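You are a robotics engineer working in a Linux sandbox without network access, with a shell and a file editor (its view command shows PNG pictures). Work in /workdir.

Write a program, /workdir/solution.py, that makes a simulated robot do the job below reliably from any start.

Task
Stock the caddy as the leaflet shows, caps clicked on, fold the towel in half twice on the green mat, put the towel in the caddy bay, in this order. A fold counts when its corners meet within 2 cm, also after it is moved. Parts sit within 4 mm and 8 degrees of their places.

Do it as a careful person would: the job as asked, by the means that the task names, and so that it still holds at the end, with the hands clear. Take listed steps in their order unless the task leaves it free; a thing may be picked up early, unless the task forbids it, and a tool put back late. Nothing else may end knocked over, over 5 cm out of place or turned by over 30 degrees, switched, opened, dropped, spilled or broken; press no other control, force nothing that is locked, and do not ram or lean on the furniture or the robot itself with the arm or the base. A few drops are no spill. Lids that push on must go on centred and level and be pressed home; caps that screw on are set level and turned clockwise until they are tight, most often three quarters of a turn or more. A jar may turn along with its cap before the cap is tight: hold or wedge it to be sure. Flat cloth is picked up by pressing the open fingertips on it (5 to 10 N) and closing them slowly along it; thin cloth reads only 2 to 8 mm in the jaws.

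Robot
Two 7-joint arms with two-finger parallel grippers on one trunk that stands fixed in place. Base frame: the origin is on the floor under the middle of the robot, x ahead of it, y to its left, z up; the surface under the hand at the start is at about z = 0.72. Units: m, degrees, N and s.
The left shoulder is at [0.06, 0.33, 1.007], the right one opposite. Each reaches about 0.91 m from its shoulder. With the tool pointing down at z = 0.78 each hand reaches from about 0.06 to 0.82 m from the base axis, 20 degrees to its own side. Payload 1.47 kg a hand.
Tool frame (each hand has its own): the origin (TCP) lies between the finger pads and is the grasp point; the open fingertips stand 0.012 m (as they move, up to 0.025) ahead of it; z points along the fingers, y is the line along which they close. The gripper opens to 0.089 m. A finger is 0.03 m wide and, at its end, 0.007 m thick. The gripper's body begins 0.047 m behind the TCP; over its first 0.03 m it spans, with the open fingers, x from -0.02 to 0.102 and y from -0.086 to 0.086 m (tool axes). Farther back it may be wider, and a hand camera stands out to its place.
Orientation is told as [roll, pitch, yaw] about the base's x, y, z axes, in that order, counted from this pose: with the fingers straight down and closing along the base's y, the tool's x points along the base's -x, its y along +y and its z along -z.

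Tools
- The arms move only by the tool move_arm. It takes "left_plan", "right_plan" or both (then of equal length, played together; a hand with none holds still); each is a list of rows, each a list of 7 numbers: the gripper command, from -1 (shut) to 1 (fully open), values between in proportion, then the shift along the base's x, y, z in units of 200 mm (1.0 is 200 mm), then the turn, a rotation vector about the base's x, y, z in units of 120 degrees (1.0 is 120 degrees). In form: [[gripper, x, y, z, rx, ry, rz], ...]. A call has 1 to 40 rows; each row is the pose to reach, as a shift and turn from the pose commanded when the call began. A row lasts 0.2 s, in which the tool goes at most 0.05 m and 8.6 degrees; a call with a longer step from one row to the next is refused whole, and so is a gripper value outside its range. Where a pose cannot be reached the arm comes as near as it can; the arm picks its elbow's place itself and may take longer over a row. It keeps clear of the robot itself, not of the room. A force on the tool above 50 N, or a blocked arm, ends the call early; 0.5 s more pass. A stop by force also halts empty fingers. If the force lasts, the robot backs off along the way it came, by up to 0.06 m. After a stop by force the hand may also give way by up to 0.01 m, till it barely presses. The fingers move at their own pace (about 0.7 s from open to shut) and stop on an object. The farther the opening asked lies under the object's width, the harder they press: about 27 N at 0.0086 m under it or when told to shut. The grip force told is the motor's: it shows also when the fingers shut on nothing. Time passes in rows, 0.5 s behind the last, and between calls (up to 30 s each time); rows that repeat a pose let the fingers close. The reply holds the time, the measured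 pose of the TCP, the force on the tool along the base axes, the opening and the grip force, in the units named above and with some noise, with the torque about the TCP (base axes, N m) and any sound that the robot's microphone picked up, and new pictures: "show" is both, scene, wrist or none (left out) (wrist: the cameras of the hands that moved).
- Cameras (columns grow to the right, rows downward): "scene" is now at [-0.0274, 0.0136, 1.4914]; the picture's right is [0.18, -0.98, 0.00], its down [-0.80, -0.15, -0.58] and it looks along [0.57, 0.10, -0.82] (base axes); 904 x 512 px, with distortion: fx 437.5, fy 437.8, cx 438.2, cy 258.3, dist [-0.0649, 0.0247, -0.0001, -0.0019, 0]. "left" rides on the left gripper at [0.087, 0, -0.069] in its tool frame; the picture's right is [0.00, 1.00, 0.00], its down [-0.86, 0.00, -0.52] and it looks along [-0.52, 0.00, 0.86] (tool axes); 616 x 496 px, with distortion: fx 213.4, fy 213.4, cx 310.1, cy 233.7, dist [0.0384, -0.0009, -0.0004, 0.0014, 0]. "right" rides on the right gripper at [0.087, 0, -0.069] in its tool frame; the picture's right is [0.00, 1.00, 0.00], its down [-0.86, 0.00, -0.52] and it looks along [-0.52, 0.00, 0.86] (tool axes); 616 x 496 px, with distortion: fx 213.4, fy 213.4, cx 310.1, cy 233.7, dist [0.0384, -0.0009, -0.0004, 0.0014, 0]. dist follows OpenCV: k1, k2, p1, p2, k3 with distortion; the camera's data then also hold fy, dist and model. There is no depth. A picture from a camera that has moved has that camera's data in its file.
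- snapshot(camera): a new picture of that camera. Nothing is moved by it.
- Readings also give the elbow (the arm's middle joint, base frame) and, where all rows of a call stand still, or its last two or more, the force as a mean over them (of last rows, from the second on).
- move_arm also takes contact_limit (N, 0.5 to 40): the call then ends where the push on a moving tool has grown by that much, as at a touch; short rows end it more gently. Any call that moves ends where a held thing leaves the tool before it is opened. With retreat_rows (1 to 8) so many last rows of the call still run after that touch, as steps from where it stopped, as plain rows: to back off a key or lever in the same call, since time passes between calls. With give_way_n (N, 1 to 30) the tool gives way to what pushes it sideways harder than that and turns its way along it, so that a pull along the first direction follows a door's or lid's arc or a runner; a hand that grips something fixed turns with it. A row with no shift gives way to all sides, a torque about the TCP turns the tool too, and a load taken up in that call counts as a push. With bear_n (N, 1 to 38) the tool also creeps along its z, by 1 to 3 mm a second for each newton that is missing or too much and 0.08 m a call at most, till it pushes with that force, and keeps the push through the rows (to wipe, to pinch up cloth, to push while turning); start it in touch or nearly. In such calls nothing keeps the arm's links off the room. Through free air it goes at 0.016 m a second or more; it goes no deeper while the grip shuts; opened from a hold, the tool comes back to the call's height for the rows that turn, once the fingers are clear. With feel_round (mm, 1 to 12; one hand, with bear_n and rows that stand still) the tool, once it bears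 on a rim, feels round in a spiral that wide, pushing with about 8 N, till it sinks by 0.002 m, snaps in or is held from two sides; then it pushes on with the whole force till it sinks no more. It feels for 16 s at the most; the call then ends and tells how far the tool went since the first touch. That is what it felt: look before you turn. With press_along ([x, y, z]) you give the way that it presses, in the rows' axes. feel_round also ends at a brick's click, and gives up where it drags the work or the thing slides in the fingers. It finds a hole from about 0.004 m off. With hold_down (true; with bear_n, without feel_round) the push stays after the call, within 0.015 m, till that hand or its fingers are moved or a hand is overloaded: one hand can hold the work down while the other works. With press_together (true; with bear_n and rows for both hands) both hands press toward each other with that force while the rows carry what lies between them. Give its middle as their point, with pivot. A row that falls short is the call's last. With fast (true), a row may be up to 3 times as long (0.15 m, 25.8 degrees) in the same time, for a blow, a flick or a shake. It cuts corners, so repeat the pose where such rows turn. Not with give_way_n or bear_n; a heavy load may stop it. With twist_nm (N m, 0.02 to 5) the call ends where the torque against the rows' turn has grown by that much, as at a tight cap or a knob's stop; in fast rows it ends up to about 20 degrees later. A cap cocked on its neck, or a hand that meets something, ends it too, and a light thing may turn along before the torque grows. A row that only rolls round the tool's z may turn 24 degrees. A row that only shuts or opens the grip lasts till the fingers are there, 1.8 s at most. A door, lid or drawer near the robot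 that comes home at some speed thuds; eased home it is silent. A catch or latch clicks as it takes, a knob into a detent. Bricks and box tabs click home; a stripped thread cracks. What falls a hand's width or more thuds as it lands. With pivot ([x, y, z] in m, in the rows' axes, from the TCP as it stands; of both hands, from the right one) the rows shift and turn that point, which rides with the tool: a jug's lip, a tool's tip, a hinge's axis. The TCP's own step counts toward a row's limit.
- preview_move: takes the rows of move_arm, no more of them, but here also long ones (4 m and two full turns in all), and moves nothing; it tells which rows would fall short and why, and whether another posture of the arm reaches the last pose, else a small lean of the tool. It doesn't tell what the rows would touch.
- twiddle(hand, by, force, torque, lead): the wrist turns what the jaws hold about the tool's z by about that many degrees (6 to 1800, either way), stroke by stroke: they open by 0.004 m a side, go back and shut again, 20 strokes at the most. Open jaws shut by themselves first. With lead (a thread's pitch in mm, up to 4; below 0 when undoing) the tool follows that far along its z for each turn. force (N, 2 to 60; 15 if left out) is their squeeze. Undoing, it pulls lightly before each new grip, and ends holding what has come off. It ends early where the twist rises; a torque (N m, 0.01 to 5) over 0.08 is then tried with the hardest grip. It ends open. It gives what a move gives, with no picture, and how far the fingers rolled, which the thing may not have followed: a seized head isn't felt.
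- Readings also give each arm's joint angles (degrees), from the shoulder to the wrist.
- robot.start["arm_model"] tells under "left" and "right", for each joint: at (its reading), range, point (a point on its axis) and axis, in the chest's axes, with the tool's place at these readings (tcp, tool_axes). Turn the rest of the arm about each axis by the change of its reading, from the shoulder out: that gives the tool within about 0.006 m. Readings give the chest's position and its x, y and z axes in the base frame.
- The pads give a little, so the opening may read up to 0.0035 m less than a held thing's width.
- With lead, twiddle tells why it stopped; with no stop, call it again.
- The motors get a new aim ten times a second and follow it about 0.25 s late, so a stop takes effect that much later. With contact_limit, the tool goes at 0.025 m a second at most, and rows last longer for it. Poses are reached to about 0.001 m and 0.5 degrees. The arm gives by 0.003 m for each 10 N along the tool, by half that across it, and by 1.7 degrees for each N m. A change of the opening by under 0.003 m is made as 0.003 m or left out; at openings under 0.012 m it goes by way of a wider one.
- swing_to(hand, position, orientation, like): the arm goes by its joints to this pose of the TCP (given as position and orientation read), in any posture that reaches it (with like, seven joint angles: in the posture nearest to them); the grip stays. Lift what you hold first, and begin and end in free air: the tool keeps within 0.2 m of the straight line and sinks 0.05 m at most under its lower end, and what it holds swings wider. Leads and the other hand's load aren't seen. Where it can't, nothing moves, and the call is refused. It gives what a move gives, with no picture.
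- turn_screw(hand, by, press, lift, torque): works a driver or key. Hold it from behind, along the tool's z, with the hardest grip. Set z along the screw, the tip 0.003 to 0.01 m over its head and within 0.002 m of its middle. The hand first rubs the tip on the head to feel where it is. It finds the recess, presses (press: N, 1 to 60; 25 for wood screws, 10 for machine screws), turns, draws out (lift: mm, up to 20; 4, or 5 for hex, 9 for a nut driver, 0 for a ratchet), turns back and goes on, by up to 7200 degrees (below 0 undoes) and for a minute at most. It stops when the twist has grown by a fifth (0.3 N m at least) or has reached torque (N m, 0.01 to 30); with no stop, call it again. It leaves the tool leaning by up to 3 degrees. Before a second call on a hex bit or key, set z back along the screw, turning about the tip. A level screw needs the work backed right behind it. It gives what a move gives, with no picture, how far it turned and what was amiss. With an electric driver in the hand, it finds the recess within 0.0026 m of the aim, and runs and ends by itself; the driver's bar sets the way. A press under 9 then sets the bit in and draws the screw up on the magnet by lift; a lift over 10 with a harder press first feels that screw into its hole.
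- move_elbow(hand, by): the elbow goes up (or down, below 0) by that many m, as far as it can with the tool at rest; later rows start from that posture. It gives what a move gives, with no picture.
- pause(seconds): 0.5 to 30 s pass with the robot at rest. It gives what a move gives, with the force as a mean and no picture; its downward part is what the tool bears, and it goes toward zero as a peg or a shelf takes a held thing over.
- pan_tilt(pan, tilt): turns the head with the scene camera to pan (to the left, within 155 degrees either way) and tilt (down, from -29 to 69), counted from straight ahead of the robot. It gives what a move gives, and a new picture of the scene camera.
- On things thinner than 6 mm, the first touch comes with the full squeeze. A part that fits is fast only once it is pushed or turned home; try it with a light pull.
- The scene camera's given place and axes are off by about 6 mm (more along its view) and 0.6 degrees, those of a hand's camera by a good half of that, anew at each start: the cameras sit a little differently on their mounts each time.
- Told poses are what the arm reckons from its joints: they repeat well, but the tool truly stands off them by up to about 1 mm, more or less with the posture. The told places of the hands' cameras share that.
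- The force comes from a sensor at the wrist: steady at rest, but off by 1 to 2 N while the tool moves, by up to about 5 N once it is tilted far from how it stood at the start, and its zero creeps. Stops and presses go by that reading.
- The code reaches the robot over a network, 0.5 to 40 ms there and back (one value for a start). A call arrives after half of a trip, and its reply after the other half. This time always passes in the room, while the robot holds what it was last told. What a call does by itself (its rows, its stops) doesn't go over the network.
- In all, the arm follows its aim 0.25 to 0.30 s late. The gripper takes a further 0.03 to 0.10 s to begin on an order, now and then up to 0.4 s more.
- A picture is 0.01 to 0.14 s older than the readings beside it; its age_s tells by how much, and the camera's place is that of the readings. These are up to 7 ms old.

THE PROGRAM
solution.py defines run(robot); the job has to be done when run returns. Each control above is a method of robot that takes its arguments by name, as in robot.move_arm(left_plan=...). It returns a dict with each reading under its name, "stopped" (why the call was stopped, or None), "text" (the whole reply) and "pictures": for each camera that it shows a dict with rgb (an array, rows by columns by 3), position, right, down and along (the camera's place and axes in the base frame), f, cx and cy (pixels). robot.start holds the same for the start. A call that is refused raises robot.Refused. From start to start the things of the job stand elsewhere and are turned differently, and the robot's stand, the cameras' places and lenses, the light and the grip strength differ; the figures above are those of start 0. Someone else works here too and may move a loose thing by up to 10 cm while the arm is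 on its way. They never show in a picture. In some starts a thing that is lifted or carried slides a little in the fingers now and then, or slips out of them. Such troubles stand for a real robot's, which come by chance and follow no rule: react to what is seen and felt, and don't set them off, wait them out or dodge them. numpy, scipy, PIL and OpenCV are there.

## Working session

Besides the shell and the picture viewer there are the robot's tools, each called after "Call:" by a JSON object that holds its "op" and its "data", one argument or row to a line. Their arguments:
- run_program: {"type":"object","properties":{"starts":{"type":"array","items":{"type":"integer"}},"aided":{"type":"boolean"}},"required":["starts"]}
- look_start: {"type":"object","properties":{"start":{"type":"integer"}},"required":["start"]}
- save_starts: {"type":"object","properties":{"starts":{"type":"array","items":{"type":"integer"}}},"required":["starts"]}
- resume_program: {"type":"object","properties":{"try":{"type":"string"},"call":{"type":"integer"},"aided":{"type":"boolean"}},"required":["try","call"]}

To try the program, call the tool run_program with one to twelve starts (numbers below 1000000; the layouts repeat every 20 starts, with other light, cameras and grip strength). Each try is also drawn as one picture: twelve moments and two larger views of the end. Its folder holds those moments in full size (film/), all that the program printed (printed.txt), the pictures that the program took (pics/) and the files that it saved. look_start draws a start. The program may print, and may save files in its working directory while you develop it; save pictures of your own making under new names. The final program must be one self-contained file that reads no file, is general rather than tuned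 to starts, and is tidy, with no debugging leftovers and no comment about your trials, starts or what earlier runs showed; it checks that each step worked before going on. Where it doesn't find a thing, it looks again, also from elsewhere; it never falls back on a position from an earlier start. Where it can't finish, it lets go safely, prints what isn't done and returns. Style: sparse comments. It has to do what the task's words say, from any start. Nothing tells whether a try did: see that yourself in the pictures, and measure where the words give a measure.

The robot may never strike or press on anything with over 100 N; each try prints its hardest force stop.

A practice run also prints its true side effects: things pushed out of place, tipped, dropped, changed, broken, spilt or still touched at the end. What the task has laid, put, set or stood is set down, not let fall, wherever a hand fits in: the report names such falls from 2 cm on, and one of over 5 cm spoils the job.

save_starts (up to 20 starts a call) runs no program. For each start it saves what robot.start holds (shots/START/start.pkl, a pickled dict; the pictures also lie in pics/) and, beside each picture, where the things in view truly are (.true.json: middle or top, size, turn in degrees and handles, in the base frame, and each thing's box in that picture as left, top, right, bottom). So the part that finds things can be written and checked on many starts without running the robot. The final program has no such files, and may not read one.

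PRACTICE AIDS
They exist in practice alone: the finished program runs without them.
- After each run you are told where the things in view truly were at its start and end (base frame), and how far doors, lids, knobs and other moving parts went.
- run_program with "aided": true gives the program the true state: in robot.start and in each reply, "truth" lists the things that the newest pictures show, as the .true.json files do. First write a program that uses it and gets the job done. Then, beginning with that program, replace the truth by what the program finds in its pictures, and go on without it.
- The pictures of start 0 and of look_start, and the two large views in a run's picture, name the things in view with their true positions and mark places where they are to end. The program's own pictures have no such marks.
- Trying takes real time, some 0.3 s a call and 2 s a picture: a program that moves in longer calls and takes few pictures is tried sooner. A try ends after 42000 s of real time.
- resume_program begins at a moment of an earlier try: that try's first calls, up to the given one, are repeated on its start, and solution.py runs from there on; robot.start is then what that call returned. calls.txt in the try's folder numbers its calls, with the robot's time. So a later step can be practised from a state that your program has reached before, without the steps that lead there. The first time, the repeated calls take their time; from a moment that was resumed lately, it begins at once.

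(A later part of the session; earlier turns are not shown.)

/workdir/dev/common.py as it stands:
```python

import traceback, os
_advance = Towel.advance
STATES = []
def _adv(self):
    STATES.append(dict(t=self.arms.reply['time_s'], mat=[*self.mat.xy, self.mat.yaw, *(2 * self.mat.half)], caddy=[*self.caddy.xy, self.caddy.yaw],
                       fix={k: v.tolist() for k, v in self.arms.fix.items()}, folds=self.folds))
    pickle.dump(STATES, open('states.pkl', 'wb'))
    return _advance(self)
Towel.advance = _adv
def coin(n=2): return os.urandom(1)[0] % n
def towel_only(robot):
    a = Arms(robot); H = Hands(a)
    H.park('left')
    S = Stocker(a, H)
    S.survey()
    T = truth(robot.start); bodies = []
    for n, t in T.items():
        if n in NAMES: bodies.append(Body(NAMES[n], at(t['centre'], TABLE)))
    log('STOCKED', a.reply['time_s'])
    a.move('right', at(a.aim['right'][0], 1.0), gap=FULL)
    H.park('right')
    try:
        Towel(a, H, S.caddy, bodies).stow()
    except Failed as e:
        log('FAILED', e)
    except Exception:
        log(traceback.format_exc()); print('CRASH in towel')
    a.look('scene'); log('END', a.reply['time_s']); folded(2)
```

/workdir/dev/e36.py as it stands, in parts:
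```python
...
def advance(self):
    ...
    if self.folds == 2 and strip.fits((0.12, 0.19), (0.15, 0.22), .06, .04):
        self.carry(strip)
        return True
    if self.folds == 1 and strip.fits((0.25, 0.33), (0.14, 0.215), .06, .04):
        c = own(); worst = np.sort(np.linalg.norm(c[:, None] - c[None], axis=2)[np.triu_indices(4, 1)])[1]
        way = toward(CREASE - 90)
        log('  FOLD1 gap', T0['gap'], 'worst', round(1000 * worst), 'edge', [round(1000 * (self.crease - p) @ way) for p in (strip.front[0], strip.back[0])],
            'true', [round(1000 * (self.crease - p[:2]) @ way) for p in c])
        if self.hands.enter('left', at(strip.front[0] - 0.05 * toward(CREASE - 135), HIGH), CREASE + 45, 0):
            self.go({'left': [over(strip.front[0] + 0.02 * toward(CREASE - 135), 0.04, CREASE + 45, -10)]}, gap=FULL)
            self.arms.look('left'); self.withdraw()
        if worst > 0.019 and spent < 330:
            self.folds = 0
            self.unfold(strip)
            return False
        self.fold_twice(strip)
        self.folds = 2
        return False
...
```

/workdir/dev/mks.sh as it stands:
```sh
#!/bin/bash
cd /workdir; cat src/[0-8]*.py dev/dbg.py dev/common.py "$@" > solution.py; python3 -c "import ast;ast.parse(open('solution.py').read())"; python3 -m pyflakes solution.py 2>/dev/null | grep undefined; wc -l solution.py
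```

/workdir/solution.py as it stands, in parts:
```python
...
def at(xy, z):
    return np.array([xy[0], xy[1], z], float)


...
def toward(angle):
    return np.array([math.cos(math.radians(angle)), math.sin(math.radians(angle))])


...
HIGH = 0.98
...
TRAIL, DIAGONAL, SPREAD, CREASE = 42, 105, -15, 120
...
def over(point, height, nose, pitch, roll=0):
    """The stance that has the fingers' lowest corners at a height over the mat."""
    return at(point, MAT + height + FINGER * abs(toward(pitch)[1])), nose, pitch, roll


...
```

```bash
cd /workdir; python - <<'E'
s=open('dev/e36.py').read()
s=s.replace("at(strip.front[0] - 0.05 * toward(CREASE - 135), HIGH), CREASE + 45, 0)","at(strip.front[0] + 0.03 * toward(-45), HIGH), 135, 0)")
s=s.replace("over(strip.front[0] + 0.02 * toward(CREASE - 135), 0.04, CREASE + 45, -10)","over(strip.front[0] + 0.03 * toward(-45), 0.04, 135, 0)")
open('dev/e36.py','w').write(s)
E
dev/mks.sh dev/e36.py; python -m pyflakes solution.py 2>/dev/null | head; cd dev; timeout 250 python mock2.py 3 2>&1 | tail -5; tail -3 ../tmp/log.txt | cut -c1-200
```

```text
1977 solution.py
Looking again: the fingers caught no cloth.
Looking again: the fingers caught no cloth.
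Looking again: the fingers caught no cloth.
Looking again: the fingers caught no cloth.
Looking again: the fingers caught no cloth.
FAILED time
END 383.0
   true [[0.59, 0.273, 0.723], [0.652, 0.198, 0.754], [0.633, 0.128, 0.723], [0.428, 0.217, 0.723]] open 0.29 top 0.776 DIST [79, 102, 151, 171, 223, 227]
```

Call:
{"op": "run_program", "data": {
  "starts": [220,221,222,223,225,226,228,229,230,231,234,237],
  "aided": true
}}

```text
start 220: the program ran to its end; ended at 717 s after 386 calls; force stops 0; side effects: none; picture: runs/036_start220/film.png
truly, at the start (base frame, m): cleaning caddy middle [0.64, -0.042, 0.738], turned -91.0 degrees; air duster can middle [0.457, 0.109, 0.8], turned -141.0 degrees; wipes pot middle [0.469, -0.127, 0.761], turned 5.0 degrees; blue spray bottle middle [0.367, 0.034, 0.772], turned 158.0 degrees; green spray bottle middle [0.481, 0.011, 0.772], turned -17.0 degrees; swab tube middle [0.387, 0.1, 0.759], turned 162.0 degrees; keyboard brush middle [0.346, -0.156, 0.76], turned -71.0 degrees; label remover bottle middle [0.323, 0.108, 0.757], turned -101.0 degrees; blue spray cap middle [0.344, -0.104, 0.733], turned 50.0 degrees; green spray cap middle [0.372, -0.278, 0.733], turned -128.0 degrees; red spray cap middle [0.436, -0.066, 0.733], turned -24.0 degrees; teal pot lid middle [0.408, -0.209, 0.728], turned 98.0 degrees; towel middle [0.52, 0.37, 0.741], its own corners [[0.562, 0.407, 0.723], [0.575, 0.302, 0.741], [0.547, 0.266, 0.723], [0.405, 0.326, 0.723]], 25% lying open; green mat top [0.56, 0.35, 0.722], turned -90.0 degrees; caddy bay top [0.64, 0.028, 0.725], turned -91.0 degrees
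truly, at the end (base frame, m): cleaning caddy middle [0.64, -0.042, 0.738], turned -90.0 degrees; air duster can middle [0.712, -0.111, 0.805], turned -141.0 degrees; wipes pot middle [0.709, -0.181, 0.766], turned 5.0 degrees; blue spray bottle middle [0.639, -0.111, 0.777], turned 159.0 degrees; green spray bottle middle [0.639, -0.18, 0.777], turned -16.0 degrees; swab tube middle [0.568, -0.098, 0.764], turned 162.0 degrees; keyboard brush middle [0.569, -0.145, 0.765], turned -70.0 degrees; label remover bottle middle [0.569, -0.19, 0.762], turned -104.0 degrees; blue spray cap middle [0.639, -0.111, 0.821], turned 3.0 degrees; green spray cap middle [0.639, -0.18, 0.821], turned -126.0 degrees; red spray cap middle [0.712, -0.111, 0.878], turned -32.0 degrees; teal pot lid middle [0.709, -0.181, 0.804], turned 97.0 degrees; towel middle [0.519, 0.349, 0.727], its own corners [[0.417, 0.536, 0.723], [0.33, 0.282, 0.743], [0.656, 0.176, 0.728], [0.645, 0.323, 0.739]], 74% lying open; green mat top [0.56, 0.35, 0.722], turned -90.0 degrees; caddy bay top [0.64, 0.028, 0.725], turned -90.0 degrees

start 221: the program ran to its end; ended at 840 s after 442 calls; force stops 0; side effects: none; picture: runs/036_start221/film.png
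truly, at the start (base frame, m): cleaning caddy middle [0.688, -0.146, 0.738], turned -92.0 degrees; air duster can middle [0.489, 0.053, 0.8], turned -48.0 degrees; wipes pot middle [0.478, -0.197, 0.761], turned 5.0 degrees; blue spray bottle middle [0.466, -0.106, 0.772], turned 170.0 degrees; green spray bottle middle [0.515, -0.035, 0.772], turned 105.0 degrees; swab tube middle [0.454, -0.033, 0.759], turned -104.0 degrees; keyboard brush middle [0.376, -0.101, 0.76], turned -109.0 degrees; label remover bottle middle [0.381, 0.051, 0.757], turned -56.0 degrees; blue spray cap middle [0.405, -0.231, 0.733], turned 77.0 degrees; green spray cap middle [0.384, -0.161, 0.733], turned -41.0 degrees; red spray cap middle [0.402, -0.306, 0.733], turned -13.0 degrees; teal pot lid middle [0.52, -0.3, 0.728], turned -87.0 degrees; towel middle [0.614, 0.317, 0.738], its own corners [[0.626, 0.364, 0.723], [0.71, 0.255, 0.723], [0.718, 0.245, 0.723], [0.47, 0.278, 0.723]], 31% lying open; green mat top [0.61, 0.3, 0.722], turned -90.0 degrees; caddy bay top [0.69, -0.076, 0.725], turned -92.0 degrees
truly, at the end (base frame, m): cleaning caddy middle [0.688, -0.146, 0.738], turned -92.0 degrees; air duster can middle [0.758, -0.217, 0.805], turned -48.0 degrees; wipes pot middle [0.755, -0.288, 0.766], turned 5.0 degrees; blue spray bottle middle [0.686, -0.216, 0.777], turned 170.0 degrees; green spray bottle middle [0.684, -0.285, 0.777], turned 105.0 degrees; swab tube middle [0.616, -0.202, 0.764], turned -104.0 degrees; keyboard brush middle [0.613, -0.247, 0.765], turned -109.0 degrees; label remover bottle middle [0.613, -0.292, 0.762], turned -56.0 degrees; blue spray cap middle [0.686, -0.216, 0.821], turned 77.0 degrees; green spray cap middle [0.684, -0.285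, 0.821], turned -33.0 degrees; red spray cap middle [0.758, -0.217, 0.878], turned -40.0 degrees; teal pot lid middle [0.755, -0.288, 0.804], turned -72.0 degrees; towel middle [0.53, 0.38, 0.73], its own corners [[0.428, 0.382, 0.727], [0.433, 0.382, 0.723], [0.437, 0.38, 0.726], [0.434, 0.375, 0.725]], 22% lying open; green mat top [0.61, 0.3, 0.722], turned -90.0 degrees; caddy bay top [0.69, -0.076, 0.725], turned -92.0 degrees

start 222: the program ran to its end; ended at 891 s after 489 calls; force stops 0; side effects: none; picture: runs/036_start222/film.png
truly, at the start (base frame, m): cleaning caddy middle [0.645, -0.17, 0.738], turned -88.0 degrees; air duster can middle [0.42, 0.004, 0.8], turned -12.0 degrees; wipes pot middle [0.436, -0.22, 0.761], turned 5.0 degrees; blue spray bottle middle [0.393, -0.152, 0.772], turned -2.0 degrees; green spray bottle middle [0.479, -0.127, 0.772], turned -2.0 degrees; swab tube middle [0.351, -0.301, 0.759], turned 92.0 degrees; keyboard brush middle [0.384, -0.356, 0.76], turned -135.0 degrees; label remover bottle middle [0.39, -0.065, 0.757], turned 38.0 degrees; blue spray cap middle [0.34, -0.101, 0.733], turned 177.0 degrees; green spray cap middle [0.37, -0.242, 0.733], turned -146.0 degrees; red spray cap middle [0.327, -0.353, 0.733], turned -12.0 degrees; teal pot lid middle [0.472, -0.326, 0.728], turned -70.0 degrees; towel middle [0.505, 0.295, 0.74], its own corners [[0.535, 0.346, 0.723], [0.598, 0.261, 0.76], [0.581, 0.204, 0.723], [0.371, 0.29, 0.723]], 30% lying open; green mat top [0.56, 0.25, 0.722], turned -90.0 degrees; caddy bay top [0.643, -0.1, 0.725], turned -88.0 degrees
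truly, at the end (base frame, m): cleaning caddy middle [0.645, -0.17, 0.738], turned -88.0 degrees; air duster can middle [0.719, -0.238, 0.805], turned -13.0 degrees; wipes pot middle [0.72, -0.308, 0.766], turned 4.0 degrees; blue spray bottle middle [0.646, -0.24, 0.777], turned -1.0 degrees; green spray bottle middle [0.65, -0.309, 0.777], turned -3.0 degrees; swab tube middle [0.576, -0.229, 0.764], turned 108.0 degrees; keyboard brush middle [0.577, -0.276, 0.765], turned -135.0 degrees; label remover bottle middle [0.579, -0.322, 0.762], turned 38.0 degrees; blue spray cap middle [0.646, -0.24, 0.821], turned 177.0 degrees; green spray cap middle [0.65, -0.309, 0.821], turned -150.0 degrees; red spray cap middle [0.719, -0.238, 0.878], turned 63.0 degrees; teal pot lid middle [0.72, -0.308, 0.804], turned -69.0 degrees; towel middle [0.651, -0.054, 0.747], its own corners [[0.656, -0.058, 0.729], [0.599, 0.022, 0.723], [0.567, -0.166, 0.736], [0.596, -0.081, 0.743]], 26% lying open; green mat top [0.56, 0.25, 0.722], turned -90.0 degrees; caddy bay top [0.643, -0.1, 0.725], turned -88.0 degrees
Looking again: the towel is not where it was.

start 223: the program ran to its end; ended at 590 s after 332 calls; force stops 0; side effects: none; picture: runs/036_start223/film.png
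truly, at the start (base frame, m): cleaning caddy middle [0.641, -0.196, 0.738], turned -93.0 degrees; air duster can middle [0.468, -0.001, 0.8], turned 73.0 degrees; wipes pot middle [0.439, -0.258, 0.761], turned 18.0 degrees; blue spray bottle middle [0.473, -0.161, 0.772], turned -34.0 degrees; green spray bottle middle [0.407, -0.075, 0.772], turned 11.0 degrees; swab tube middle [0.347, -0.109, 0.759], turned -91.0 degrees; keyboard brush middle [0.395, -0.354, 0.76], turned -154.0 degrees; label remover bottle middle [0.465, -0.101, 0.757], turned 14.0 degrees; blue spray cap middle [0.333, -0.241, 0.733], turned 173.0 degrees; green spray cap middle [0.455, -0.341, 0.733], turned 17.0 degrees; red spray cap middle [0.407, -0.164, 0.733], turned -59.0 degrees; teal pot lid middle [0.332, -0.345, 0.728], turned -174.0 degrees; towel middle [0.565, 0.224, 0.74], its own corners [[0.59, 0.273, 0.723], [0.652, 0.198, 0.754], [0.633, 0.128, 0.723], [0.428, 0.217, 0.723]], 29% lying open; green mat top [0.56, 0.25, 0.722], turned -90.0 degrees; caddy bay top [0.645, -0.126, 0.725], turned -93.0 degrees
truly, at the end (base frame, m): cleaning caddy middle [0.641, -0.196, 0.738], turned -93.0 degrees; air duster can middle [0.709, -0.269, 0.805], turned 73.0 degrees; wipes pot middle [0.704, -0.338, 0.766], turned 19.0 degrees; blue spray bottle middle [0.637, -0.264, 0.777], turned -34.0 degrees; green spray bottle middle [0.634, -0.335, 0.777], turned 12.0 degrees; swab tube middle [0.567, -0.25, 0.764], turned -91.0 degrees; keyboard brush middle [0.566, -0.294, 0.765], turned -154.0 degrees; label remover bottle middle [0.563, -0.341, 0.762], turned 8.0 degrees; blue spray cap middle [0.637, -0.264, 0.821], turned -175.0 degrees; green spray cap middle [0.634,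 -0.335, 0.821], turned 20.0 degrees; red spray cap middle [0.709, -0.269, 0.878], turned -58.0 degrees; teal pot lid middle [0.704, -0.338, 0.804], turned 155.0 degrees; towel middle [0.635, 0.31, 0.733], its own corners [[0.693, 0.35, 0.724], [0.517, 0.198, 0.73], [0.531, 0.171, 0.728], [0.7, 0.386, 0.724]], 36% lying open; green mat top [0.56, 0.25, 0.722], turned -90.0 degrees; caddy bay top [0.645, -0.126, 0.725], turned -93.0 degrees
Looking again: the blue cap is not where it was.
Looking again: the towel is not where it was.
Looking again: no corner of the towel came free.

start 225: the program ran to its end; ended at 716 s after 386 calls; force stops 0; side effects: none; picture: runs/036_start225/film.png
truly, at the start (base frame, m): cleaning caddy middle [0.7, -0.185, 0.738], turned -89.0 degrees; air duster can middle [0.458, -0.03, 0.8], turned -7.0 degrees; wipes pot middle [0.449, -0.215, 0.761], turned -173.0 degrees; blue spray bottle middle [0.54, -0.165, 0.772], turned -4.0 degrees; green spray bottle middle [0.473, -0.101, 0.772], turned 92.0 degrees; swab tube middle [0.428, -0.155, 0.759], turned -88.0 degrees; keyboard brush middle [0.49, -0.297, 0.76], turned 47.0 degrees; label remover bottle middle [0.39, -0.03, 0.757], turned 13.0 degrees; blue spray cap middle [0.523, -0.03, 0.733], turned -146.0 degrees; green spray cap middle [0.517, -0.238, 0.733], turned 106.0 degrees; red spray cap middle [0.408, -0.314, 0.733], turned -41.0 degrees; teal pot lid middle [0.49, -0.371, 0.728], turned 178.0 degrees; towel middle [0.615, 0.231, 0.74], its own corners [[0.645, 0.286, 0.723], [0.687, 0.172, 0.748], [0.696, 0.148, 0.723], [0.453, 0.239, 0.723]], 32% lying open; green mat top [0.61, 0.25, 0.722], turned -90.0 degrees; caddy bay top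 [0.699, -0.115, 0.725], turned -89.0 degrees
truly, at the end (base frame, m): cleaning caddy middle [0.7, -0.184, 0.738], turned -89.0 degrees; air duster can middle [0.774, -0.251, 0.805], turned -7.0 degrees; wipes pot middle [0.775, -0.322, 0.766], turned -173.0 degrees; blue spray bottle middle [0.702, -0.253, 0.777], turned -4.0 degrees; green spray bottle middle [0.702, -0.324, 0.777], turned 94.0 degrees; swab tube middle [0.631, -0.243, 0.764], turned -88.0 degrees; keyboard brush middle [0.631, -0.289, 0.765], turned 47.0 degrees; label remover bottle middle [0.633, -0.335, 0.762], turned 13.0 degrees; blue spray cap middle [0.702, -0.253, 0.821], turned -150.0 degrees; green spray cap middle [0.702, -0.324, 0.821], turned 137.0 degrees; red spray cap middle [0.774, -0.251, 0.878], turned -69.0 degrees; teal pot lid middle [0.775, -0.322, 0.804], turned 178.0 degrees; towel middle [0.673, 0.315, 0.731], its own corners [[0.698, 0.327, 0.724], [0.55, 0.198, 0.726], [0.552, 0.206, 0.726], [0.723, 0.324, 0.724]], 36% lying open; green mat top [0.61, 0.25, 0.722], turned -90.0 degrees; caddy bay top [0.698, -0.114, 0.725], turned -89.0 degrees
Looking again: the green cap is not where it was.
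Looking again: no corner of the towel came free.

start 226: the program ran to its end; ended at 672 s after 376 calls; force stops 0; side effects: none; picture: runs/036_start226/film.png
truly, at the start (base frame, m): cleaning caddy middle [0.735, -0.253, 0.738], turned -86.0 degrees; air duster can middle [0.465, -0.091, 0.8], turned 73.0 degrees; wipes pot middle [0.559, -0.374, 0.761], turned -7.0 degrees; blue spray bottle middle [0.554, -0.262, 0.772], turned -156.0 degrees; green spray bottle middle [0.55, -0.121, 0.772], turned -168.0 degrees; swab tube middle [0.481, -0.355, 0.759], turned -14.0 degrees; keyboard brush middle [0.423, -0.186, 0.76], turned -38.0 degrees; label remover bottle middle [0.487, -0.176, 0.757], turned -178.0 degrees; blue spray cap middle [0.555, -0.185, 0.733], turned 131.0 degrees; green spray cap middle [0.489, -0.267, 0.733], turned -48.0 degrees; red spray cap middle [0.446, -0.414, 0.733], turned -52.0 degrees; teal pot lid middle [0.557, -0.458, 0.728], turned -10.0 degrees; towel middle [0.63, 0.098, 0.74], its own corners [[0.65, 0.141, 0.723], [0.716, 0.068, 0.752], [0.704, 0.002, 0.723], [0.507, 0.107, 0.723]], 29% lying open; caddy bay top [0.729, -0.184, 0.725], turned -86.0 degrees
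truly, at the end (base frame, m): cleaning caddy middle [0.735, -0.253, 0.738], turned -86.0 degrees; air duster can middle [0.812, -0.317, 0.805], turned 73.0 degrees; wipes pot middle [0.816, -0.387, 0.766], turned -6.0 degrees; blue spray bottle middle [0.74, -0.322, 0.777], turned -156.0 degrees; green spray bottle middle [0.745, -0.392, 0.777], turned -168.0 degrees; swab tube middle [0.67, -0.315, 0.764], turned -14.0 degrees; keyboard brush middle [0.673, -0.362, 0.765], turned -38.0 degrees; label remover bottle middle [0.676, -0.407, 0.762], turned -178.0 degrees; blue spray cap middle [0.74, -0.322, 0.821], turned 131.0 degrees; green spray cap middle [0.745, -0.392, 0.821], turned -47.0 degrees; red spray cap middle [0.812, -0.317, 0.878], turned -60.0 degrees; teal pot lid middle [0.816, -0.387, 0.804], turned -9.0 degrees; towel middle [0.571, 0.203, 0.731], its own corners [[0.431, 0.046, 0.723], [0.556, 0.297, 0.723], [0.512, 0.367, 0.729], [0.659, 0.175, 0.723]], 48% lying open; green mat top [0.66, 0.15, 0.722], turned -90.0 degrees; caddy bay top [0.73, -0.184, 0.725], turned -86.0 degrees

start 228: the program ran to its end; ended at 614 s after 330 calls; force stops 0; side effects: none; picture: runs/036_start228/film.png
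truly, at the start (base frame, m): cleaning caddy middle [0.638, -0.165, 0.738], turned -88.0 degrees; air duster can middle [0.377, 0.002, 0.8], turned 124.0 degrees; wipes pot middle [0.443, -0.32, 0.761], turned -26.0 degrees; blue spray bottle middle [0.433, -0.203, 0.772], turned 13.0 degrees; green spray bottle middle [0.388, -0.142, 0.772], turned -102.0 degrees; swab tube middle [0.328, -0.196, 0.759], turned 0.0 degrees; keyboard brush middle [0.343, -0.383, 0.76], turned -32.0 degrees; label remover bottle middle [0.464, -0.116, 0.757], turned -108.0 degrees; blue spray cap middle [0.468, -0.065, 0.733], turned -107.0 degrees; green spray cap middle [0.326, -0.141, 0.733], turned -110.0 degrees; red spray cap middle [0.469, 0.011, 0.733], turned -165.0 degrees; teal pot lid middle [0.35, -0.312, 0.728], turned -27.0 degrees; towel middle [0.502, 0.231, 0.74], its own corners [[0.535, 0.274, 0.723], [0.56, 0.139, 0.723], [0.549, 0.127, 0.723], [0.354, 0.28, 0.723]], 31% lying open; caddy bay top [0.635, -0.095, 0.725], turned -88.0 degrees
truly, at the end (base frame, m): cleaning caddy middle [0.638, -0.165, 0.738], turned -88.0 degrees; air duster can middle [0.713, -0.229, 0.805], turned 124.0 degrees; wipes pot middle [0.714, -0.3, 0.766], turned -26.0 degrees; blue spray bottle middle [0.64, -0.234, 0.777], turned 13.0 degrees; green spray bottle middle [0.645, -0.303, 0.777], turned -102.0 degrees; swab tube middle [0.57, -0.225, 0.764], turned 0.0 degrees; keyboard brush middle [0.571, -0.271, 0.765], turned -32.0 degrees; label remover bottle middle [0.574, -0.317, 0.762], turned -108.0 degrees; blue spray cap middle [0.64, -0.234, 0.821], turned -140.0 degrees; green spray cap middle [0.645, -0.303, 0.821], turned -152.0 degrees; red spray cap middle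 [0.713, -0.229, 0.878], turned -171.0 degrees; teal pot lid middle [0.714, -0.3, 0.804], turned -28.0 degrees; towel middle [0.449, 0.279, 0.73], its own corners [[0.328, 0.178, 0.737], [0.406, 0.427, 0.725], [0.415, 0.427, 0.728], [0.341, 0.174, 0.726]], 39% lying open; green mat top [0.56, 0.25, 0.722], turned -90.0 degrees; caddy bay top [0.635, -0.095, 0.725], turned -88.0 degrees
Looking again: the towel is not where it was.

start 229: the program ran to its end; ended at 456 s after 278 calls; force stops 0; side effects: none; picture: runs/036_start229/film.png
truly, at the start (base frame, m): cleaning caddy middle [0.631, -0.169, 0.738], turned 88.0 degrees; air duster can middle [0.461, 0.017, 0.8], turned -13.0 degrees; wipes pot middle [0.429, -0.263, 0.761], turned 1.0 degrees; blue spray bottle middle [0.391, -0.149, 0.772], turned -78.0 degrees; green spray bottle middle [0.466, -0.053, 0.772], turned -83.0 degrees; swab tube middle [0.394, -0.005, 0.759], turned -16.0 degrees; keyboard brush middle [0.354, -0.305, 0.76], turned -98.0 degrees; label remover bottle middle [0.354, -0.091, 0.757], turned -143.0 degrees; blue spray cap middle [0.481, -0.135, 0.733], turned 1.0 degrees; green spray cap middle [0.336, -0.21, 0.733], turned 55.0 degrees; red spray cap middle [0.321, -0.372, 0.733], turned -138.0 degrees; teal pot lid middle [0.445, -0.343, 0.728], turned -147.0 degrees; towel middle [0.544, 0.229, 0.745], its own corners [[0.581, 0.255, 0.723], [0.578, 0.144, 0.744], [0.582, 0.116, 0.725], [0.492, 0.307, 0.79]], 21% lying open; caddy bay top [0.629, -0.239, 0.725], turned 88.0 degrees
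truly, at the end (base frame, m): cleaning caddy middle [0.632, -0.169, 0.738], turned 88.0 degrees; air duster can middle [0.562, -0.098, 0.805], turned -14.0 degrees; wipes pot middle [0.563, -0.029, 0.766], turned 2.0 degrees; green spray bottle middle [0.637, -0.03, 0.777], turned -83.0 degrees; swab tube middle [0.704, -0.115, 0.764], turned -16.0 degrees; keyboard brush middle [0.705, -0.068, 0.765], turned -99.0 degrees; label remover bottle middle [0.707, -0.022, 0.762], turned -143.0 degrees; blue spray cap middle [0.635, -0.1, 0.821], turned 1.0 degrees; green spray cap middle [0.637, -0.03, 0.821], turned 60.0 degrees; red spray cap middle [0.562, -0.098, 0.878], turned -151.0 degrees; teal pot lid middle [0.563, -0.029, 0.804], turned -147.0 degrees; towel middle [0.544, 0.229, 0.745], its own corners [[0.581, 0.255, 0.723], [0.578, 0.144, 0.744], [0.582, 0.116, 0.725], [0.492, 0.307, 0.79]], 21% lying open; green mat top [0.56, 0.25, 0.722], turned -90.0 degrees; caddy bay top [0.629, -0.239, 0.725], turned 88.0 degrees
Looking again: the towel is not where it was.
Looking again: the towel is not where it was.
Looking again: the towel is not where it was.
Looking again: the towel is not where it was.
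Looking again: the towel is not where it was.
Looking again: the towel is not where it was.
Looking again: the towel is not where it was.
Looking again: the towel is not where it was.
Looking again: the towel is not where it was.
Looking again: the towel is not where it was.
Looking again: the towel is not where it was.
Looking again: the towel is not where it was.
Looking again: the towel is not where it was.
Looking again: the towel is not where it was.

start 230: the program ran to its end; ended at 660 s after 360 calls; force stops 0; side effects: none; picture: runs/036_start230/film.png
truly, at the start (base frame, m): cleaning caddy middle [0.755, -0.104, 0.738], turned -89.0 degrees; air duster can middle [0.54, 0.046, 0.8], turned -5.0 degrees; wipes pot middle [0.565, -0.176, 0.761], turned -11.0 degrees; blue spray bottle middle [0.568, -0.1, 0.772], turned -2.0 degrees; green spray bottle middle [0.56, -0.028, 0.772], turned -45.0 degrees; swab tube middle [0.438, -0.042, 0.759], turned 131.0 degrees; keyboard brush middle [0.481, -0.299, 0.76], turned 176.0 degrees; label remover bottle middle [0.469, 0.014, 0.757], turned 67.0 degrees; blue spray cap middle [0.5, -0.192, 0.733], turned 155.0 degrees; green spray cap middle [0.487, -0.121, 0.733], turned -139.0 degrees; red spray cap middle [0.43, -0.222, 0.733], turned -71.0 degrees; teal pot lid middle [0.544, -0.27, 0.728], turned -122.0 degrees; towel middle [0.651, 0.348, 0.741], its own corners [[0.686, 0.389, 0.723], [0.717, 0.287, 0.736], [0.708, 0.254, 0.723], [0.525, 0.357, 0.723]], 28% lying open; green mat top [0.66, 0.3, 0.722], turned -90.0 degrees; caddy bay top [0.753, -0.034, 0.725], turned -89.0 degrees
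truly, at the end (base frame, m): cleaning caddy middle [0.754, -0.104, 0.738], turned -88.0 degrees; air duster can middle [0.828, -0.17, 0.805], turned -4.0 degrees; wipes pot middle [0.831, -0.24, 0.766], turned -7.0 degrees; blue spray bottle middle [0.756, -0.172, 0.777], turned -2.0 degrees; green spray bottle middle [0.759, -0.243, 0.777], turned -60.0 degrees; swab tube middle [0.685, -0.163, 0.764], turned 131.0 degrees; keyboard brush middle [0.687, -0.209, 0.765], turned 176.0 degrees; label remover bottle middle [0.69, -0.254, 0.762], turned 67.0 degrees; blue spray cap middle [0.756, -0.172, 0.821], turned 155.0 degrees; green spray cap middle [0.759, -0.243, 0.821], turned -139.0 degrees; red spray cap middle [0.828, -0.17, 0.878], turned -71.0 degrees; teal pot lid middle [0.831, -0.24, 0.804], turned 164.0 degrees; towel middle [0.767, 0.004, 0.744], its own corners [[0.675, -0.12, 0.726], [0.748, -0.037, 0.728], [0.744, 0.046, 0.737], [0.727, 0.071, 0.738]], 25% lying open; green mat top [0.66, 0.3, 0.722], turned -90.0 degrees; caddy bay top [0.752, -0.034, 0.725], turned -88.0 degrees
Looking again: the pot is not where it was.

start 231: the program ran to its end; ended at 1072 s after 561 calls; force stops 0; side effects: none; picture: runs/036_start231/film.png
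truly, at the start (base frame, m): cleaning caddy middle [0.648, -0.208, 0.738], turned -92.0 degrees; air duster can middle [0.444, -0.073, 0.8], turned 5.0 degrees; wipes pot middle [0.465, -0.314, 0.761], turned 143.0 degrees; blue spray bottle middle [0.389, -0.174, 0.772], turned 22.0 degrees; green spray bottle middle [0.466, -0.202, 0.772], turned -15.0 degrees; swab tube middle [0.411, -0.233, 0.759], turned -4.0 degrees; keyboard brush middle [0.387, -0.323, 0.76], turned -53.0 degrees; label remover bottle middle [0.459, -0.138, 0.757], turned -73.0 degrees; blue spray cap middle [0.348, -0.09, 0.733], turned 55.0 degrees; green spray cap middle [0.335, -0.405, 0.733], turned -4.0 degrees; red spray cap middle [0.347, -0.239, 0.733], turned 142.0 degrees; teal pot lid middle [0.43, -0.395, 0.728], turned 97.0 degrees; towel middle [0.527, 0.119, 0.74], its own corners [[0.548, 0.159, 0.723], [0.592, 0.056, 0.742], [0.606, 0.028, 0.729], [0.427, 0.14, 0.723]], 27% lying open; green mat top [0.56, 0.2, 0.722], turned -90.0 degrees; caddy bay top [0.65, -0.138, 0.725], turned -92.0 degrees
truly, at the end (base frame, m): cleaning caddy middle [0.648, -0.208, 0.738], turned -92.0 degrees; air duster can middle [0.717, -0.278, 0.805], turned 5.0 degrees; wipes pot middle [0.714, -0.35, 0.766], turned 147.0 degrees; blue spray bottle middle [0.646, -0.277, 0.777], turned 21.0 degrees; green spray bottle middle [0.644, -0.347, 0.777], turned -15.0 degrees; swab tube middle [0.575, -0.262, 0.764], turned -4.0 degrees; keyboard brush middle [0.573, -0.309, 0.765], turned -53.0 degrees; label remover bottle middle [0.573, -0.354, 0.762], turned -72.0 degrees; blue spray cap middle [0.646, -0.277, 0.821], turned 61.0 degrees; green spray cap middle [0.644, -0.347, 0.821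], turned -2.0 degrees; red spray cap middle [0.717, -0.278, 0.878], turned 65.0 degrees; teal pot lid middle [0.714, -0.35, 0.804], turned 82.0 degrees; towel middle [0.492, 0.267, 0.731], its own corners [[0.386, 0.289, 0.723], [0.566, 0.21, 0.726], [0.387, 0.288, 0.725], [0.385, 0.281, 0.723]], 24% lying open; green mat top [0.56, 0.2, 0.722], turned -90.0 degrees; caddy bay top [0.65, -0.138, 0.725], turned -92.0 degrees
Looking again: the pot is not where it was.
Looking again: the fingers touched something on the way to the pot.
Looking again: the fingers touched something on the way to the pot.
Looking again: the fingers touched something on the way to the pot.
Looking again: the fingers touched something on the way to the pot.
Looking again: the fingers touched something on the way to the pot.

start 234: the program ran to its end; ended at 729 s after 395 calls; force stops 0; side effects: none; picture: runs/036_start234/film.png
truly, at the start (base frame, m): cleaning caddy middle [0.702, -0.304, 0.738], turned -87.0 degrees; air duster can middle [0.508, -0.107, 0.8], turned -18.0 degrees; wipes pot middle [0.464, -0.347, 0.761], turned -8.0 degrees; blue spray bottle middle [0.478, -0.254, 0.772], turned 46.0 degrees; green spray bottle middle [0.525, -0.189, 0.772], turned -12.0 degrees; swab tube middle [0.405, -0.098, 0.759], turned -36.0 degrees; keyboard brush middle [0.404, -0.481, 0.76], turned -95.0 degrees; label remover bottle middle [0.387, -0.222, 0.757], turned -91.0 degrees; blue spray cap middle [0.468, -0.181, 0.733], turned -152.0 degrees; green spray cap middle [0.395, -0.277, 0.733], turned -98.0 degrees; red spray cap middle [0.391, -0.342, 0.733], turned 101.0 degrees; teal pot lid middle [0.489, -0.443, 0.728], turned -171.0 degrees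; towel middle [0.568, 0.113, 0.741], its own corners [[0.582, 0.162, 0.723], [0.657, 0.074, 0.753], [0.656, 0.046, 0.723], [0.425, 0.087, 0.723]], 29% lying open; green mat top [0.61, 0.15, 0.722], turned -90.0 degrees; caddy bay top [0.698, -0.234, 0.725], turned -87.0 degrees
truly, at the end (base frame, m): cleaning caddy middle [0.702, -0.304, 0.738], turned -87.0 degrees; air duster can middle [0.777, -0.37, 0.805], turned -18.0 degrees; wipes pot middle [0.779, -0.44, 0.766], turned -8.0 degrees; blue spray bottle middle [0.706, -0.373, 0.777], turned 46.0 degrees; green spray bottle middle [0.708, -0.443, 0.777], turned -12.0 degrees; swab tube middle [0.634, -0.364, 0.764], turned -36.0 degrees; keyboard brush middle [0.636, -0.41, 0.765], turned -96.0 degrees; label remover bottle middle [0.638, -0.456, 0.762], turned -91.0 degrees; blue spray cap middle [0.706, -0.373, 0.821], turned -150.0 degrees; green spray cap middle [0.708, -0.443, 0.821], turned -142.0 degrees; red spray cap middle [0.777, -0.37, 0.878], turned 63.0 degrees; teal pot lid middle [0.779, -0.44, 0.804], turned -171.0 degrees; towel middle [0.559, 0.139, 0.727], its own corners [[0.468, 0.339, 0.732], [0.375, 0.088, 0.725], [0.682, -0.038, 0.732], [0.673, 0.078, 0.725]], 69% lying open; green mat top [0.61, 0.15, 0.722], turned -90.0 degrees; caddy bay top [0.698, -0.234, 0.725], turned -87.0 degrees
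Looking again: the swab tube is not where it was.

start 237: the program ran to its end; ended at 673 s after 373 calls; force stops 0; side effects: none; picture: runs/036_start237/film.png
truly, at the start (base frame, m): cleaning caddy middle [0.645, -0.308, 0.738], turned -89.0 degrees; air duster can middle [0.463, -0.149, 0.8], turned -7.0 degrees; wipes pot middle [0.468, -0.441, 0.761], turned -11.0 degrees; blue spray bottle middle [0.362, -0.391, 0.772], turned -86.0 degrees; green spray bottle middle [0.481, -0.323, 0.772], turned 175.0 degrees; swab tube middle [0.335, -0.276, 0.759], turned -61.0 degrees; keyboard brush middle [0.399, -0.442, 0.76], turned 94.0 degrees; label remover bottle middle [0.469, -0.215, 0.757], turned 117.0 degrees; blue spray cap middle [0.431, -0.516, 0.733], turned 69.0 degrees; green spray cap middle [0.359, -0.176, 0.733], turned -107.0 degrees; red spray cap middle [0.407, -0.326, 0.733], turned -163.0 degrees; teal pot lid middle [0.335, -0.48, 0.728], turned -79.0 degrees; towel middle [0.571, 0.037, 0.741], its own corners [[0.601, 0.079, 0.723], [0.619, -0.04, 0.736], [0.638, -0.054, 0.723], [0.43, 0.056, 0.723]], 30% lying open; green mat top [0.56, 0.1, 0.722], turned -90.0 degrees; caddy bay top [0.644, -0.238, 0.725], turned -89.0 degrees
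truly, at the end (base frame, m): cleaning caddy middle [0.645, -0.308, 0.738], turned -89.0 degrees; air duster can middle [0.719, -0.375, 0.805], turned -8.0 degrees; wipes pot middle [0.719, -0.445, 0.766], turned -11.0 degrees; blue spray bottle middle [0.647, -0.376, 0.777], turned -41.0 degrees; green spray bottle middle [0.649, -0.447, 0.777], turned 175.0 degrees; swab tube middle [0.576, -0.366, 0.764], turned -45.0 degrees; keyboard brush middle [0.577, -0.412, 0.765], turned 94.0 degrees; label remover bottle middle [0.579, -0.459, 0.762], turned 116.0 degrees; blue spray cap middle [0.647, -0.376, 0.821], turned 69.0 degrees; green spray cap middle [0.649, -0.447, 0.821], turned -114.0 degrees; red spray cap middle [0.719, -0.375, 0.878], turned 166.0 degrees; teal pot lid middle [0.719, -0.445, 0.804], turned -79.0 degrees; towel middle [0.623, 0.165, 0.732], its own corners [[0.648, 0.187, 0.725], [0.504, 0.043, 0.723], [0.488, 0.076, 0.723], [0.655, 0.2, 0.724]], 34% lying open; green mat top [0.56, 0.1, 0.722], turned -90.0 degrees; caddy bay top [0.644, -0.238, 0.725], turned -89.0 degrees
Looking again: no corner of the towel came free.
```

```bash
cd /workdir; for s in 220 221 222 223 225 226; do echo "== $s"; sed -n '/STOCKED/,$p' runs/036_start$s/log.txt | grep -E 'STEP|FOLD1|MISSED|FAILED|DIST|tail|seams|!!|placed|patted|laid' | sed -E 's/true \[\[.*\]\] open/open/; s/mean \[[^]]*\] //' | cut -c1-150 | paste -sd' ' | sed 's/STEP/\nSTEP/g; s/  */ /g'; done
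```

```text
== 220
 !! swing failed right [0.437 0.211 1.005] [ -0. 2. -130.] 
STEP 309.7 folds 0 open 0.25 top 0.792 DIST [49, 107, 142, 154, 173, 177] tail 0.403 30 true corner 1 at 6 z 0.727 !! 356.2 ['stopped in row 2 (left hand): the held thing left the tool; the commanded pose is now the measured one'] [[-13, 10, 22, 151, -91, 19, 12 tail 0.415 36 true corner 3 at 4 z 0.733 seams {'left': 20, 'right': 61} right ['true corner 2 at 3 z 0.724', 'true corner 0 at 4 z 0.723'] 
STEP 435.6 folds 0 open 0.92 top 0.747 DIST [275, 297, 324, 343, 433, 445] 
STEP 478.8 folds 1 open 0.49 top 0.746 DIST [6, 9, 291, 293, 295, 297] FOLD1 gap 0.08 worst 9 edge [144, 150] true [143, 133, 141, 138] placed rel [[-7, -4, 14], [2, -5, -5], [1, 7, -8], [6, 2, -2]] max xy 14 3d 25 open 0.2 top 0.767 o 0.0031 0.0044 patted rel [[-17, 0, -2], [1, -5, 1], [0, 11, -2], [16, -5, 5]] max xy 33 3d 34 open 0.21 top 0.774 o 0.0303 0.0 
STEP 549.1 folds 2 open 0.21 top 0.774 DIST [16, 16, 19, 20, 24, 34] tail 0.274 68 true corner 2 at 106 z 0.73 tail 0.287 39 true corner 0 at 14 z 0.731 !! 628.2 ['stopped in row 2 (left hand): the held thing left the tool; the commanded pose is now the measured one'] [[71, 41, -53, 137, 84, 10, -24 tail 0.423 38 true corner 2 at 5 z 0.723 seams {'left': 57, 'right': 58} right ['true corner 3 at 6 z 0.738', 'true corner 1 at 14 z 0.742'] 
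STEP 717.4 folds 0 open 0.74 top 0.752 DIST [148, 269, 312, 318, 343, 432] FAILED time open 0.74 top 0.752 DIST [148, 269, 312, 318, 343, 432]
== 221

STEP 310.0 folds 0 open 0.31 top 0.775 DIST [13, 138, 150, 178, 241, 250] tail 0.397 42 true corner 1 at 7 z 0.726 tail 0.409 31 true corner 3 at 6 z 0.727 seams {'left': 11, 'right': 20} right ['true corner 2 at 6 z 0.724', 'true corner 0 at 4 z 0.723'] 
STEP 439.3 folds 0 open 0.91 top 0.748 DIST [266, 299, 335, 339, 431, 448] 
STEP 477.0 folds 1 open 0.53 top 0.746 DIST [24, 38, 276, 293, 299, 317] FOLD1 gap 0.05 worst 38 edge [148, 181] true [142, 150, 147, 174] 
STEP 553.2 folds 0 open 0.46 top 0.751 DIST [13, 16, 263, 272, 278, 286] tail 0.29 51 true corner 0 at 74 z 0.723 tail 0.307 53 true corner 2 at 10 z 0.728 tail 0.425 49 true corner 0 at 7 z 0.724 seams {'left': 13, 'right': 31} right ['true corner 1 at 5 z 0.723', 'true corner 3 at 7 z 0.723'] !! 689.6 ['right hand out of reach, approached as far as the arm can: row 11 (row 11: the arm would meet the other arm; short by 0.01 m and 2.0 deg 
STEP 728.6 folds 0 open 0.93 top 0.743 DIST [280, 294, 333, 342, 427, 458] 
STEP 769.3 folds 1 open 0.52 top 0.737 DIST [10, 23, 289, 296, 298, 305] FOLD1 gap 0.08 worst 23 edge [153, 145] true [143, 147, 145, 122] placed rel [[2, 0, 8], [-5, 3, -11], [-1, 1, -9], [5, -3, 11]] max xy 12 3d 25 open 0.21 top 0.756 o 0.0035 0.0029 patted rel [[-5, 2, 2], [0, 2, -2], [4, 0, 1], [1, -5, 0]] max xy 9 3d 9 open 0.22 top 0.76 o 0.0296 0.0 
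STEP 839.9 folds 2 open 0.22 top 0.76 DIST [5, 6, 6, 7, 9, 9] FAILED time open 0.22 top 0.76 DIST [5, 6, 6, 7, 9, 9]
== 222

STEP 320.8 folds 0 open 0.3 top 0.776 DIST [70, 112, 149, 173, 227, 232] tail 0.406 34 true corner 1 at 3 z 0.725 !! 367.8 ['stopped in row 2 (left hand): the held thing left the tool; the commanded pose is now the measured one'] [[19, 18, 12, 138, -66, 28, 123 tail 0.414 35 true corner 3 at 2 z 0.724 seams {'left': 16, 'right': 15} right ['true corner 2 at 3 z 0.723', 'true corner 0 at 3 z 0.723'] 
STEP 465.7 folds 0 open 0.91 top 0.747 DIST [275, 299, 338, 343, 437, 452] 
STEP 505.6 folds 1 open 0.53 top 0.737 DIST [18, 42, 281, 297, 300, 316] FOLD1 gap 0.05 worst 42 edge [163, 181] true [178, 161, 151, 141] MISSED 560.7 the towel is not where it was 
STEP 573.6 folds 0 open 0.5 top 0.748 DIST [42, 56, 243, 262, 278, 289] !! 583.9 ['stopped in row 5 (left hand): the held thing left the tool; the commanded pose is now the measured one'] [[-21, 2, 28, 163, -22, 11, 25] tail 0.411 36 true corner 3 at 2 z 0.725 tail 0.415 38 true corner 1 at 4 z 0.725 seams {'left': 13, 'right': 23} right ['true corner 0 at 6 z 0.728', 'true corner 2 at 13 z 0.731'] !! 690.7 ['stopped in row 2 (right hand): the held thing left the tool; the commanded pose is now the measured one'] [[60, 54, 0, 82, -18, 21, 28]] 
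STEP 714.2 folds 0 open 0.91 top 0.743 DIST [253, 298, 336, 349, 425, 452] !! 732.0 ['stopped in row 2 (right hand): the held thing left the tool; the commanded pose is now the measured one'] [[-17, 35, 4, 106, 25, 54, -13 
STEP 751.9 folds 1 open 0.51 top 0.749 DIST [20, 40, 277, 292, 299, 315] FOLD1 gap 0.08 worst 40 edge [147, 172] true [133, 128, 158, 145] placed rel [[-33, 20, -14], [120, -53, 15], [-38, 14, 15], [-49, 18, -17]] max xy 183 3d 186 open 0.23 top 0.758 o 0.0036 0.0033 patted rel [[-29, 22, -10], [128, -53, 15], [-53, 10, 4], [-47, 20, -10]] max xy 191 3d 191 open 0.23 top 0.766 o 0.0297 0.0 
STEP 825.0 folds 2 open 0.23 top 0.766 DIST [18, 18, 30, 175, 190, 191] laid rel [[51, 15, -9], [-9, 100, -8], [-31, -111, 11], [-10, -4, 4]] max xy 212 3d 213 open 0.25 top 0.791 o 0.0099 0.0024 patted rel [[52, 13, -4], [-5, 93, -10], [-37, -95, 3], [-8, -10, 10]] max xy 191 3d 191 open 0.26 top 0.789 o 0.024 0.0 open 0.26 top 0.789 DIST [66, 90, 98, 105, 140, 191]
== 223

STEP 324.1 folds 0 open 0.29 top 0.776 DIST [79, 102, 151, 171, 223, 227] !! 335.0 ['stopped in row 2 (left hand): the held thing left the tool; the commanded pose is now the measured one'] [[16, 14, -5, 143, -117, 4, 128 tail 0.394 17 true corner 1 at 6 z 0.727 tail 0.407 27 true corner 3 at 4 z 0.723 !! 394.4 ['stopped in row 2 (right hand): the held thing left the tool; the commanded pose is now the measured one'] [[57, 37, -5, 112, -40, 12, 64 seams {'left': 28, 'right': 60} right ['true corner 2 at 12 z 0.732', 'true corner 0 at 18 z 0.723'] MISSED 427.6 the towel is not where it was 
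STEP 445.4 folds 0 open 0.17 top 0.795 DIST [17, 45, 52, 152, 159, 167] tail 0.294 48 true corner 3 at 38 z 0.724 tail 0.287 71 true corner 2 at 7 z 0.746 tail 0.298 56 true corner 3 at 45 z 0.725 tail 0.302 61 true corner 2 at 5 z 0.728 MISSED 582.6 no corner of the towel came free 
STEP 589.9 folds 0 open 0.36 top 0.758 DIST [30, 37, 233, 241, 262, 273] FAILED time open 0.36 top 0.758 DIST [30, 37, 233, 241, 262, 273]
== 225

STEP 341.2 folds 0 open 0.32 top 0.778 DIST [36, 124, 147, 198, 245, 259] tail 0.406 44 true corner 1 at 6 z 0.727 tail 0.415 28 true corner 3 at 4 z 0.723 seams {'left': 4, 'right': 6} right ['true corner 2 at 5 z 0.723', 'true corner 0 at 5 z 0.723'] 
STEP 471.1 folds 0 open 0.87 top 0.744 DIST [252, 269, 344, 345, 419, 444] !! 485.1 ['stopped in row 3 (left hand): the held thing left the tool; the commanded pose is now the measured one'] [[-15, 42, 3, 94, 23, 59, -134] 
STEP 504.8 folds 1 open 0.5 top 0.746 DIST [13, 26, 288, 290, 293, 293] FOLD1 gap 0.05 worst 26 edge [166, 150] true [149, 162, 150, 124] !! 528.9 ['stopped in row 3 (right hand): the held thing left the tool; the commanded pose is now the measured one'] [[30, 46, 8, 95, 29, 23, -68]] 
STEP 570.1 folds 0 open 0.45 top 0.746 DIST [9, 23, 275, 276, 277, 279] tail 0.29 57 true corner 3 at 63 z 0.723 tail 0.302 47 true corner 2 at 2 z 0.724 tail 0.292 53 true corner 3 at 68 z 0.724 !! 690.7 ['stopped in row 2 (left hand): the held thing left the tool; the commanded pose is now the measured one'] [[87, 72, -71, 116, 60, 47, 50] tail 0.299 44 true corner 2 at 3 z 0.727 MISSED 710.1 no corner of the towel came free 
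STEP 716.0 folds 0 open 0.36 top 0.752 DIST [8, 25, 190, 196, 208, 214] FAILED time open 0.36 top 0.752 DIST [8, 25, 190, 196, 208, 214]
== 226

STEP 313.7 folds 0 open 0.29 top 0.779 DIST [73, 103, 147, 149, 215, 223] tail 0.406 31 true corner 1 at 4 z 0.723 tail 0.407 36 true corner 3 at 7 z 0.73 seams {'left': 10, 'right': 23} right ['true corner 2 at 5 z 0.723', 'true corner 0 at 3 z 0.723'] 
STEP 434.2 folds 0 open 0.92 top 0.75 DIST [281, 297, 319, 346, 422, 458] !! 445.5 ['stopped in row 3 (left hand): the held thing left the tool; the commanded pose is now the measured one'] [[30, 21, 6, 133, -66, 24, 114] tail 0.405 55 true corner 2 at 7 z 0.73 tail 0.423 53 true corner 0 at 4 z 0.723 seams {'left': 29, 'right': 24} left ['true corner 1 at 3 z 0.723', 'true corner 1 at 3 z 0.723'] 
STEP 553.3 folds 0 open 0.93 top 0.739 DIST [272, 295, 343, 349, 440, 454] 
STEP 590.3 folds 1 open 0.48 top 0.754 DIST [17, 28, 280, 296, 296, 312] FOLD1 gap 0.08 worst 28 edge [145, 133] true [129, 141, 120, 125] 
STEP 671.9 folds 0 open 0.48 top 0.757 DIST [83, 160, 242, 262, 280, 331] FAILED time open 0.48 top 0.757 DIST [83, 160, 242, 262, 280, 331]
```

```bash
cd /workdir; cat dev/t35.py
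```

```text
exec(open('/workdir/dev/lib.py').read())
# top-down views of the towel at each STEP after the first, and the end
def ortho(s,c,half=.16,z=MAT+.004,px=200):
    v=view_of(s); g=level_grid(c,half,2*half/px,z)[::-1,::-1]
    im=v.sample(v.rgb,g).copy(); t=s['T'].get('towel')
    if t:
        for k,p in enumerate(t['own_corners']):
            q=v.on_level(v.project(np.array(p)),z); u=(int(px/2-(q[1]-c[1])/half*px/2),int(px/2-(q[0]-c[0])/half*px/2))
            cv2.circle(im,u,2,[(255,0,0),(0,0,255),(255,0,255),(0,0,0)][k],-1)
    return im
if __name__=='__main__' and len(sys.argv)>1:
    ims=[]
    for d in runs(sys.argv[1]):
        if len(sys.argv)>2 and d.split('start')[-1] not in sys.argv[2].split(','): continue
        S=pickle.load(open(d+'/shots.pkl','rb')); P=pictures(d)
        # match by order of Arms.look calls: use times
        files={}
        for c,t,cam,f in P: files.setdefault((round(t,1),cam),f)
        ST=pickle.load(open(d+'/states.pkl','rb')); sc=[s for s in S if s['camera']=='scene']
        fs=[(t,f) for c,t,cam,f in P if cam=='scene']
        row=[]
        for t in [x['t'] for x in ST[1:]]+[sc[-1]['t']]:
            s=min(sc,key=lambda s:abs(s['t']-t)); s['T']=s['truth']; s['file']=min(fs,key=lambda x:abs(x[0]-t))[1]
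            if 'towel' not in s['T']: continue
            im=ortho(s,np.array(s['T']['towel']['centre'][:2]),.24 if not row else .17); cv2.putText(im,d[-3:]+' %d'%t,(2,12),0,.4,(0,0,0),1); row.append(im)
        ims+=(row+[row[0]*0]*4)[:4]
    save('a',tile(ims,8))
```

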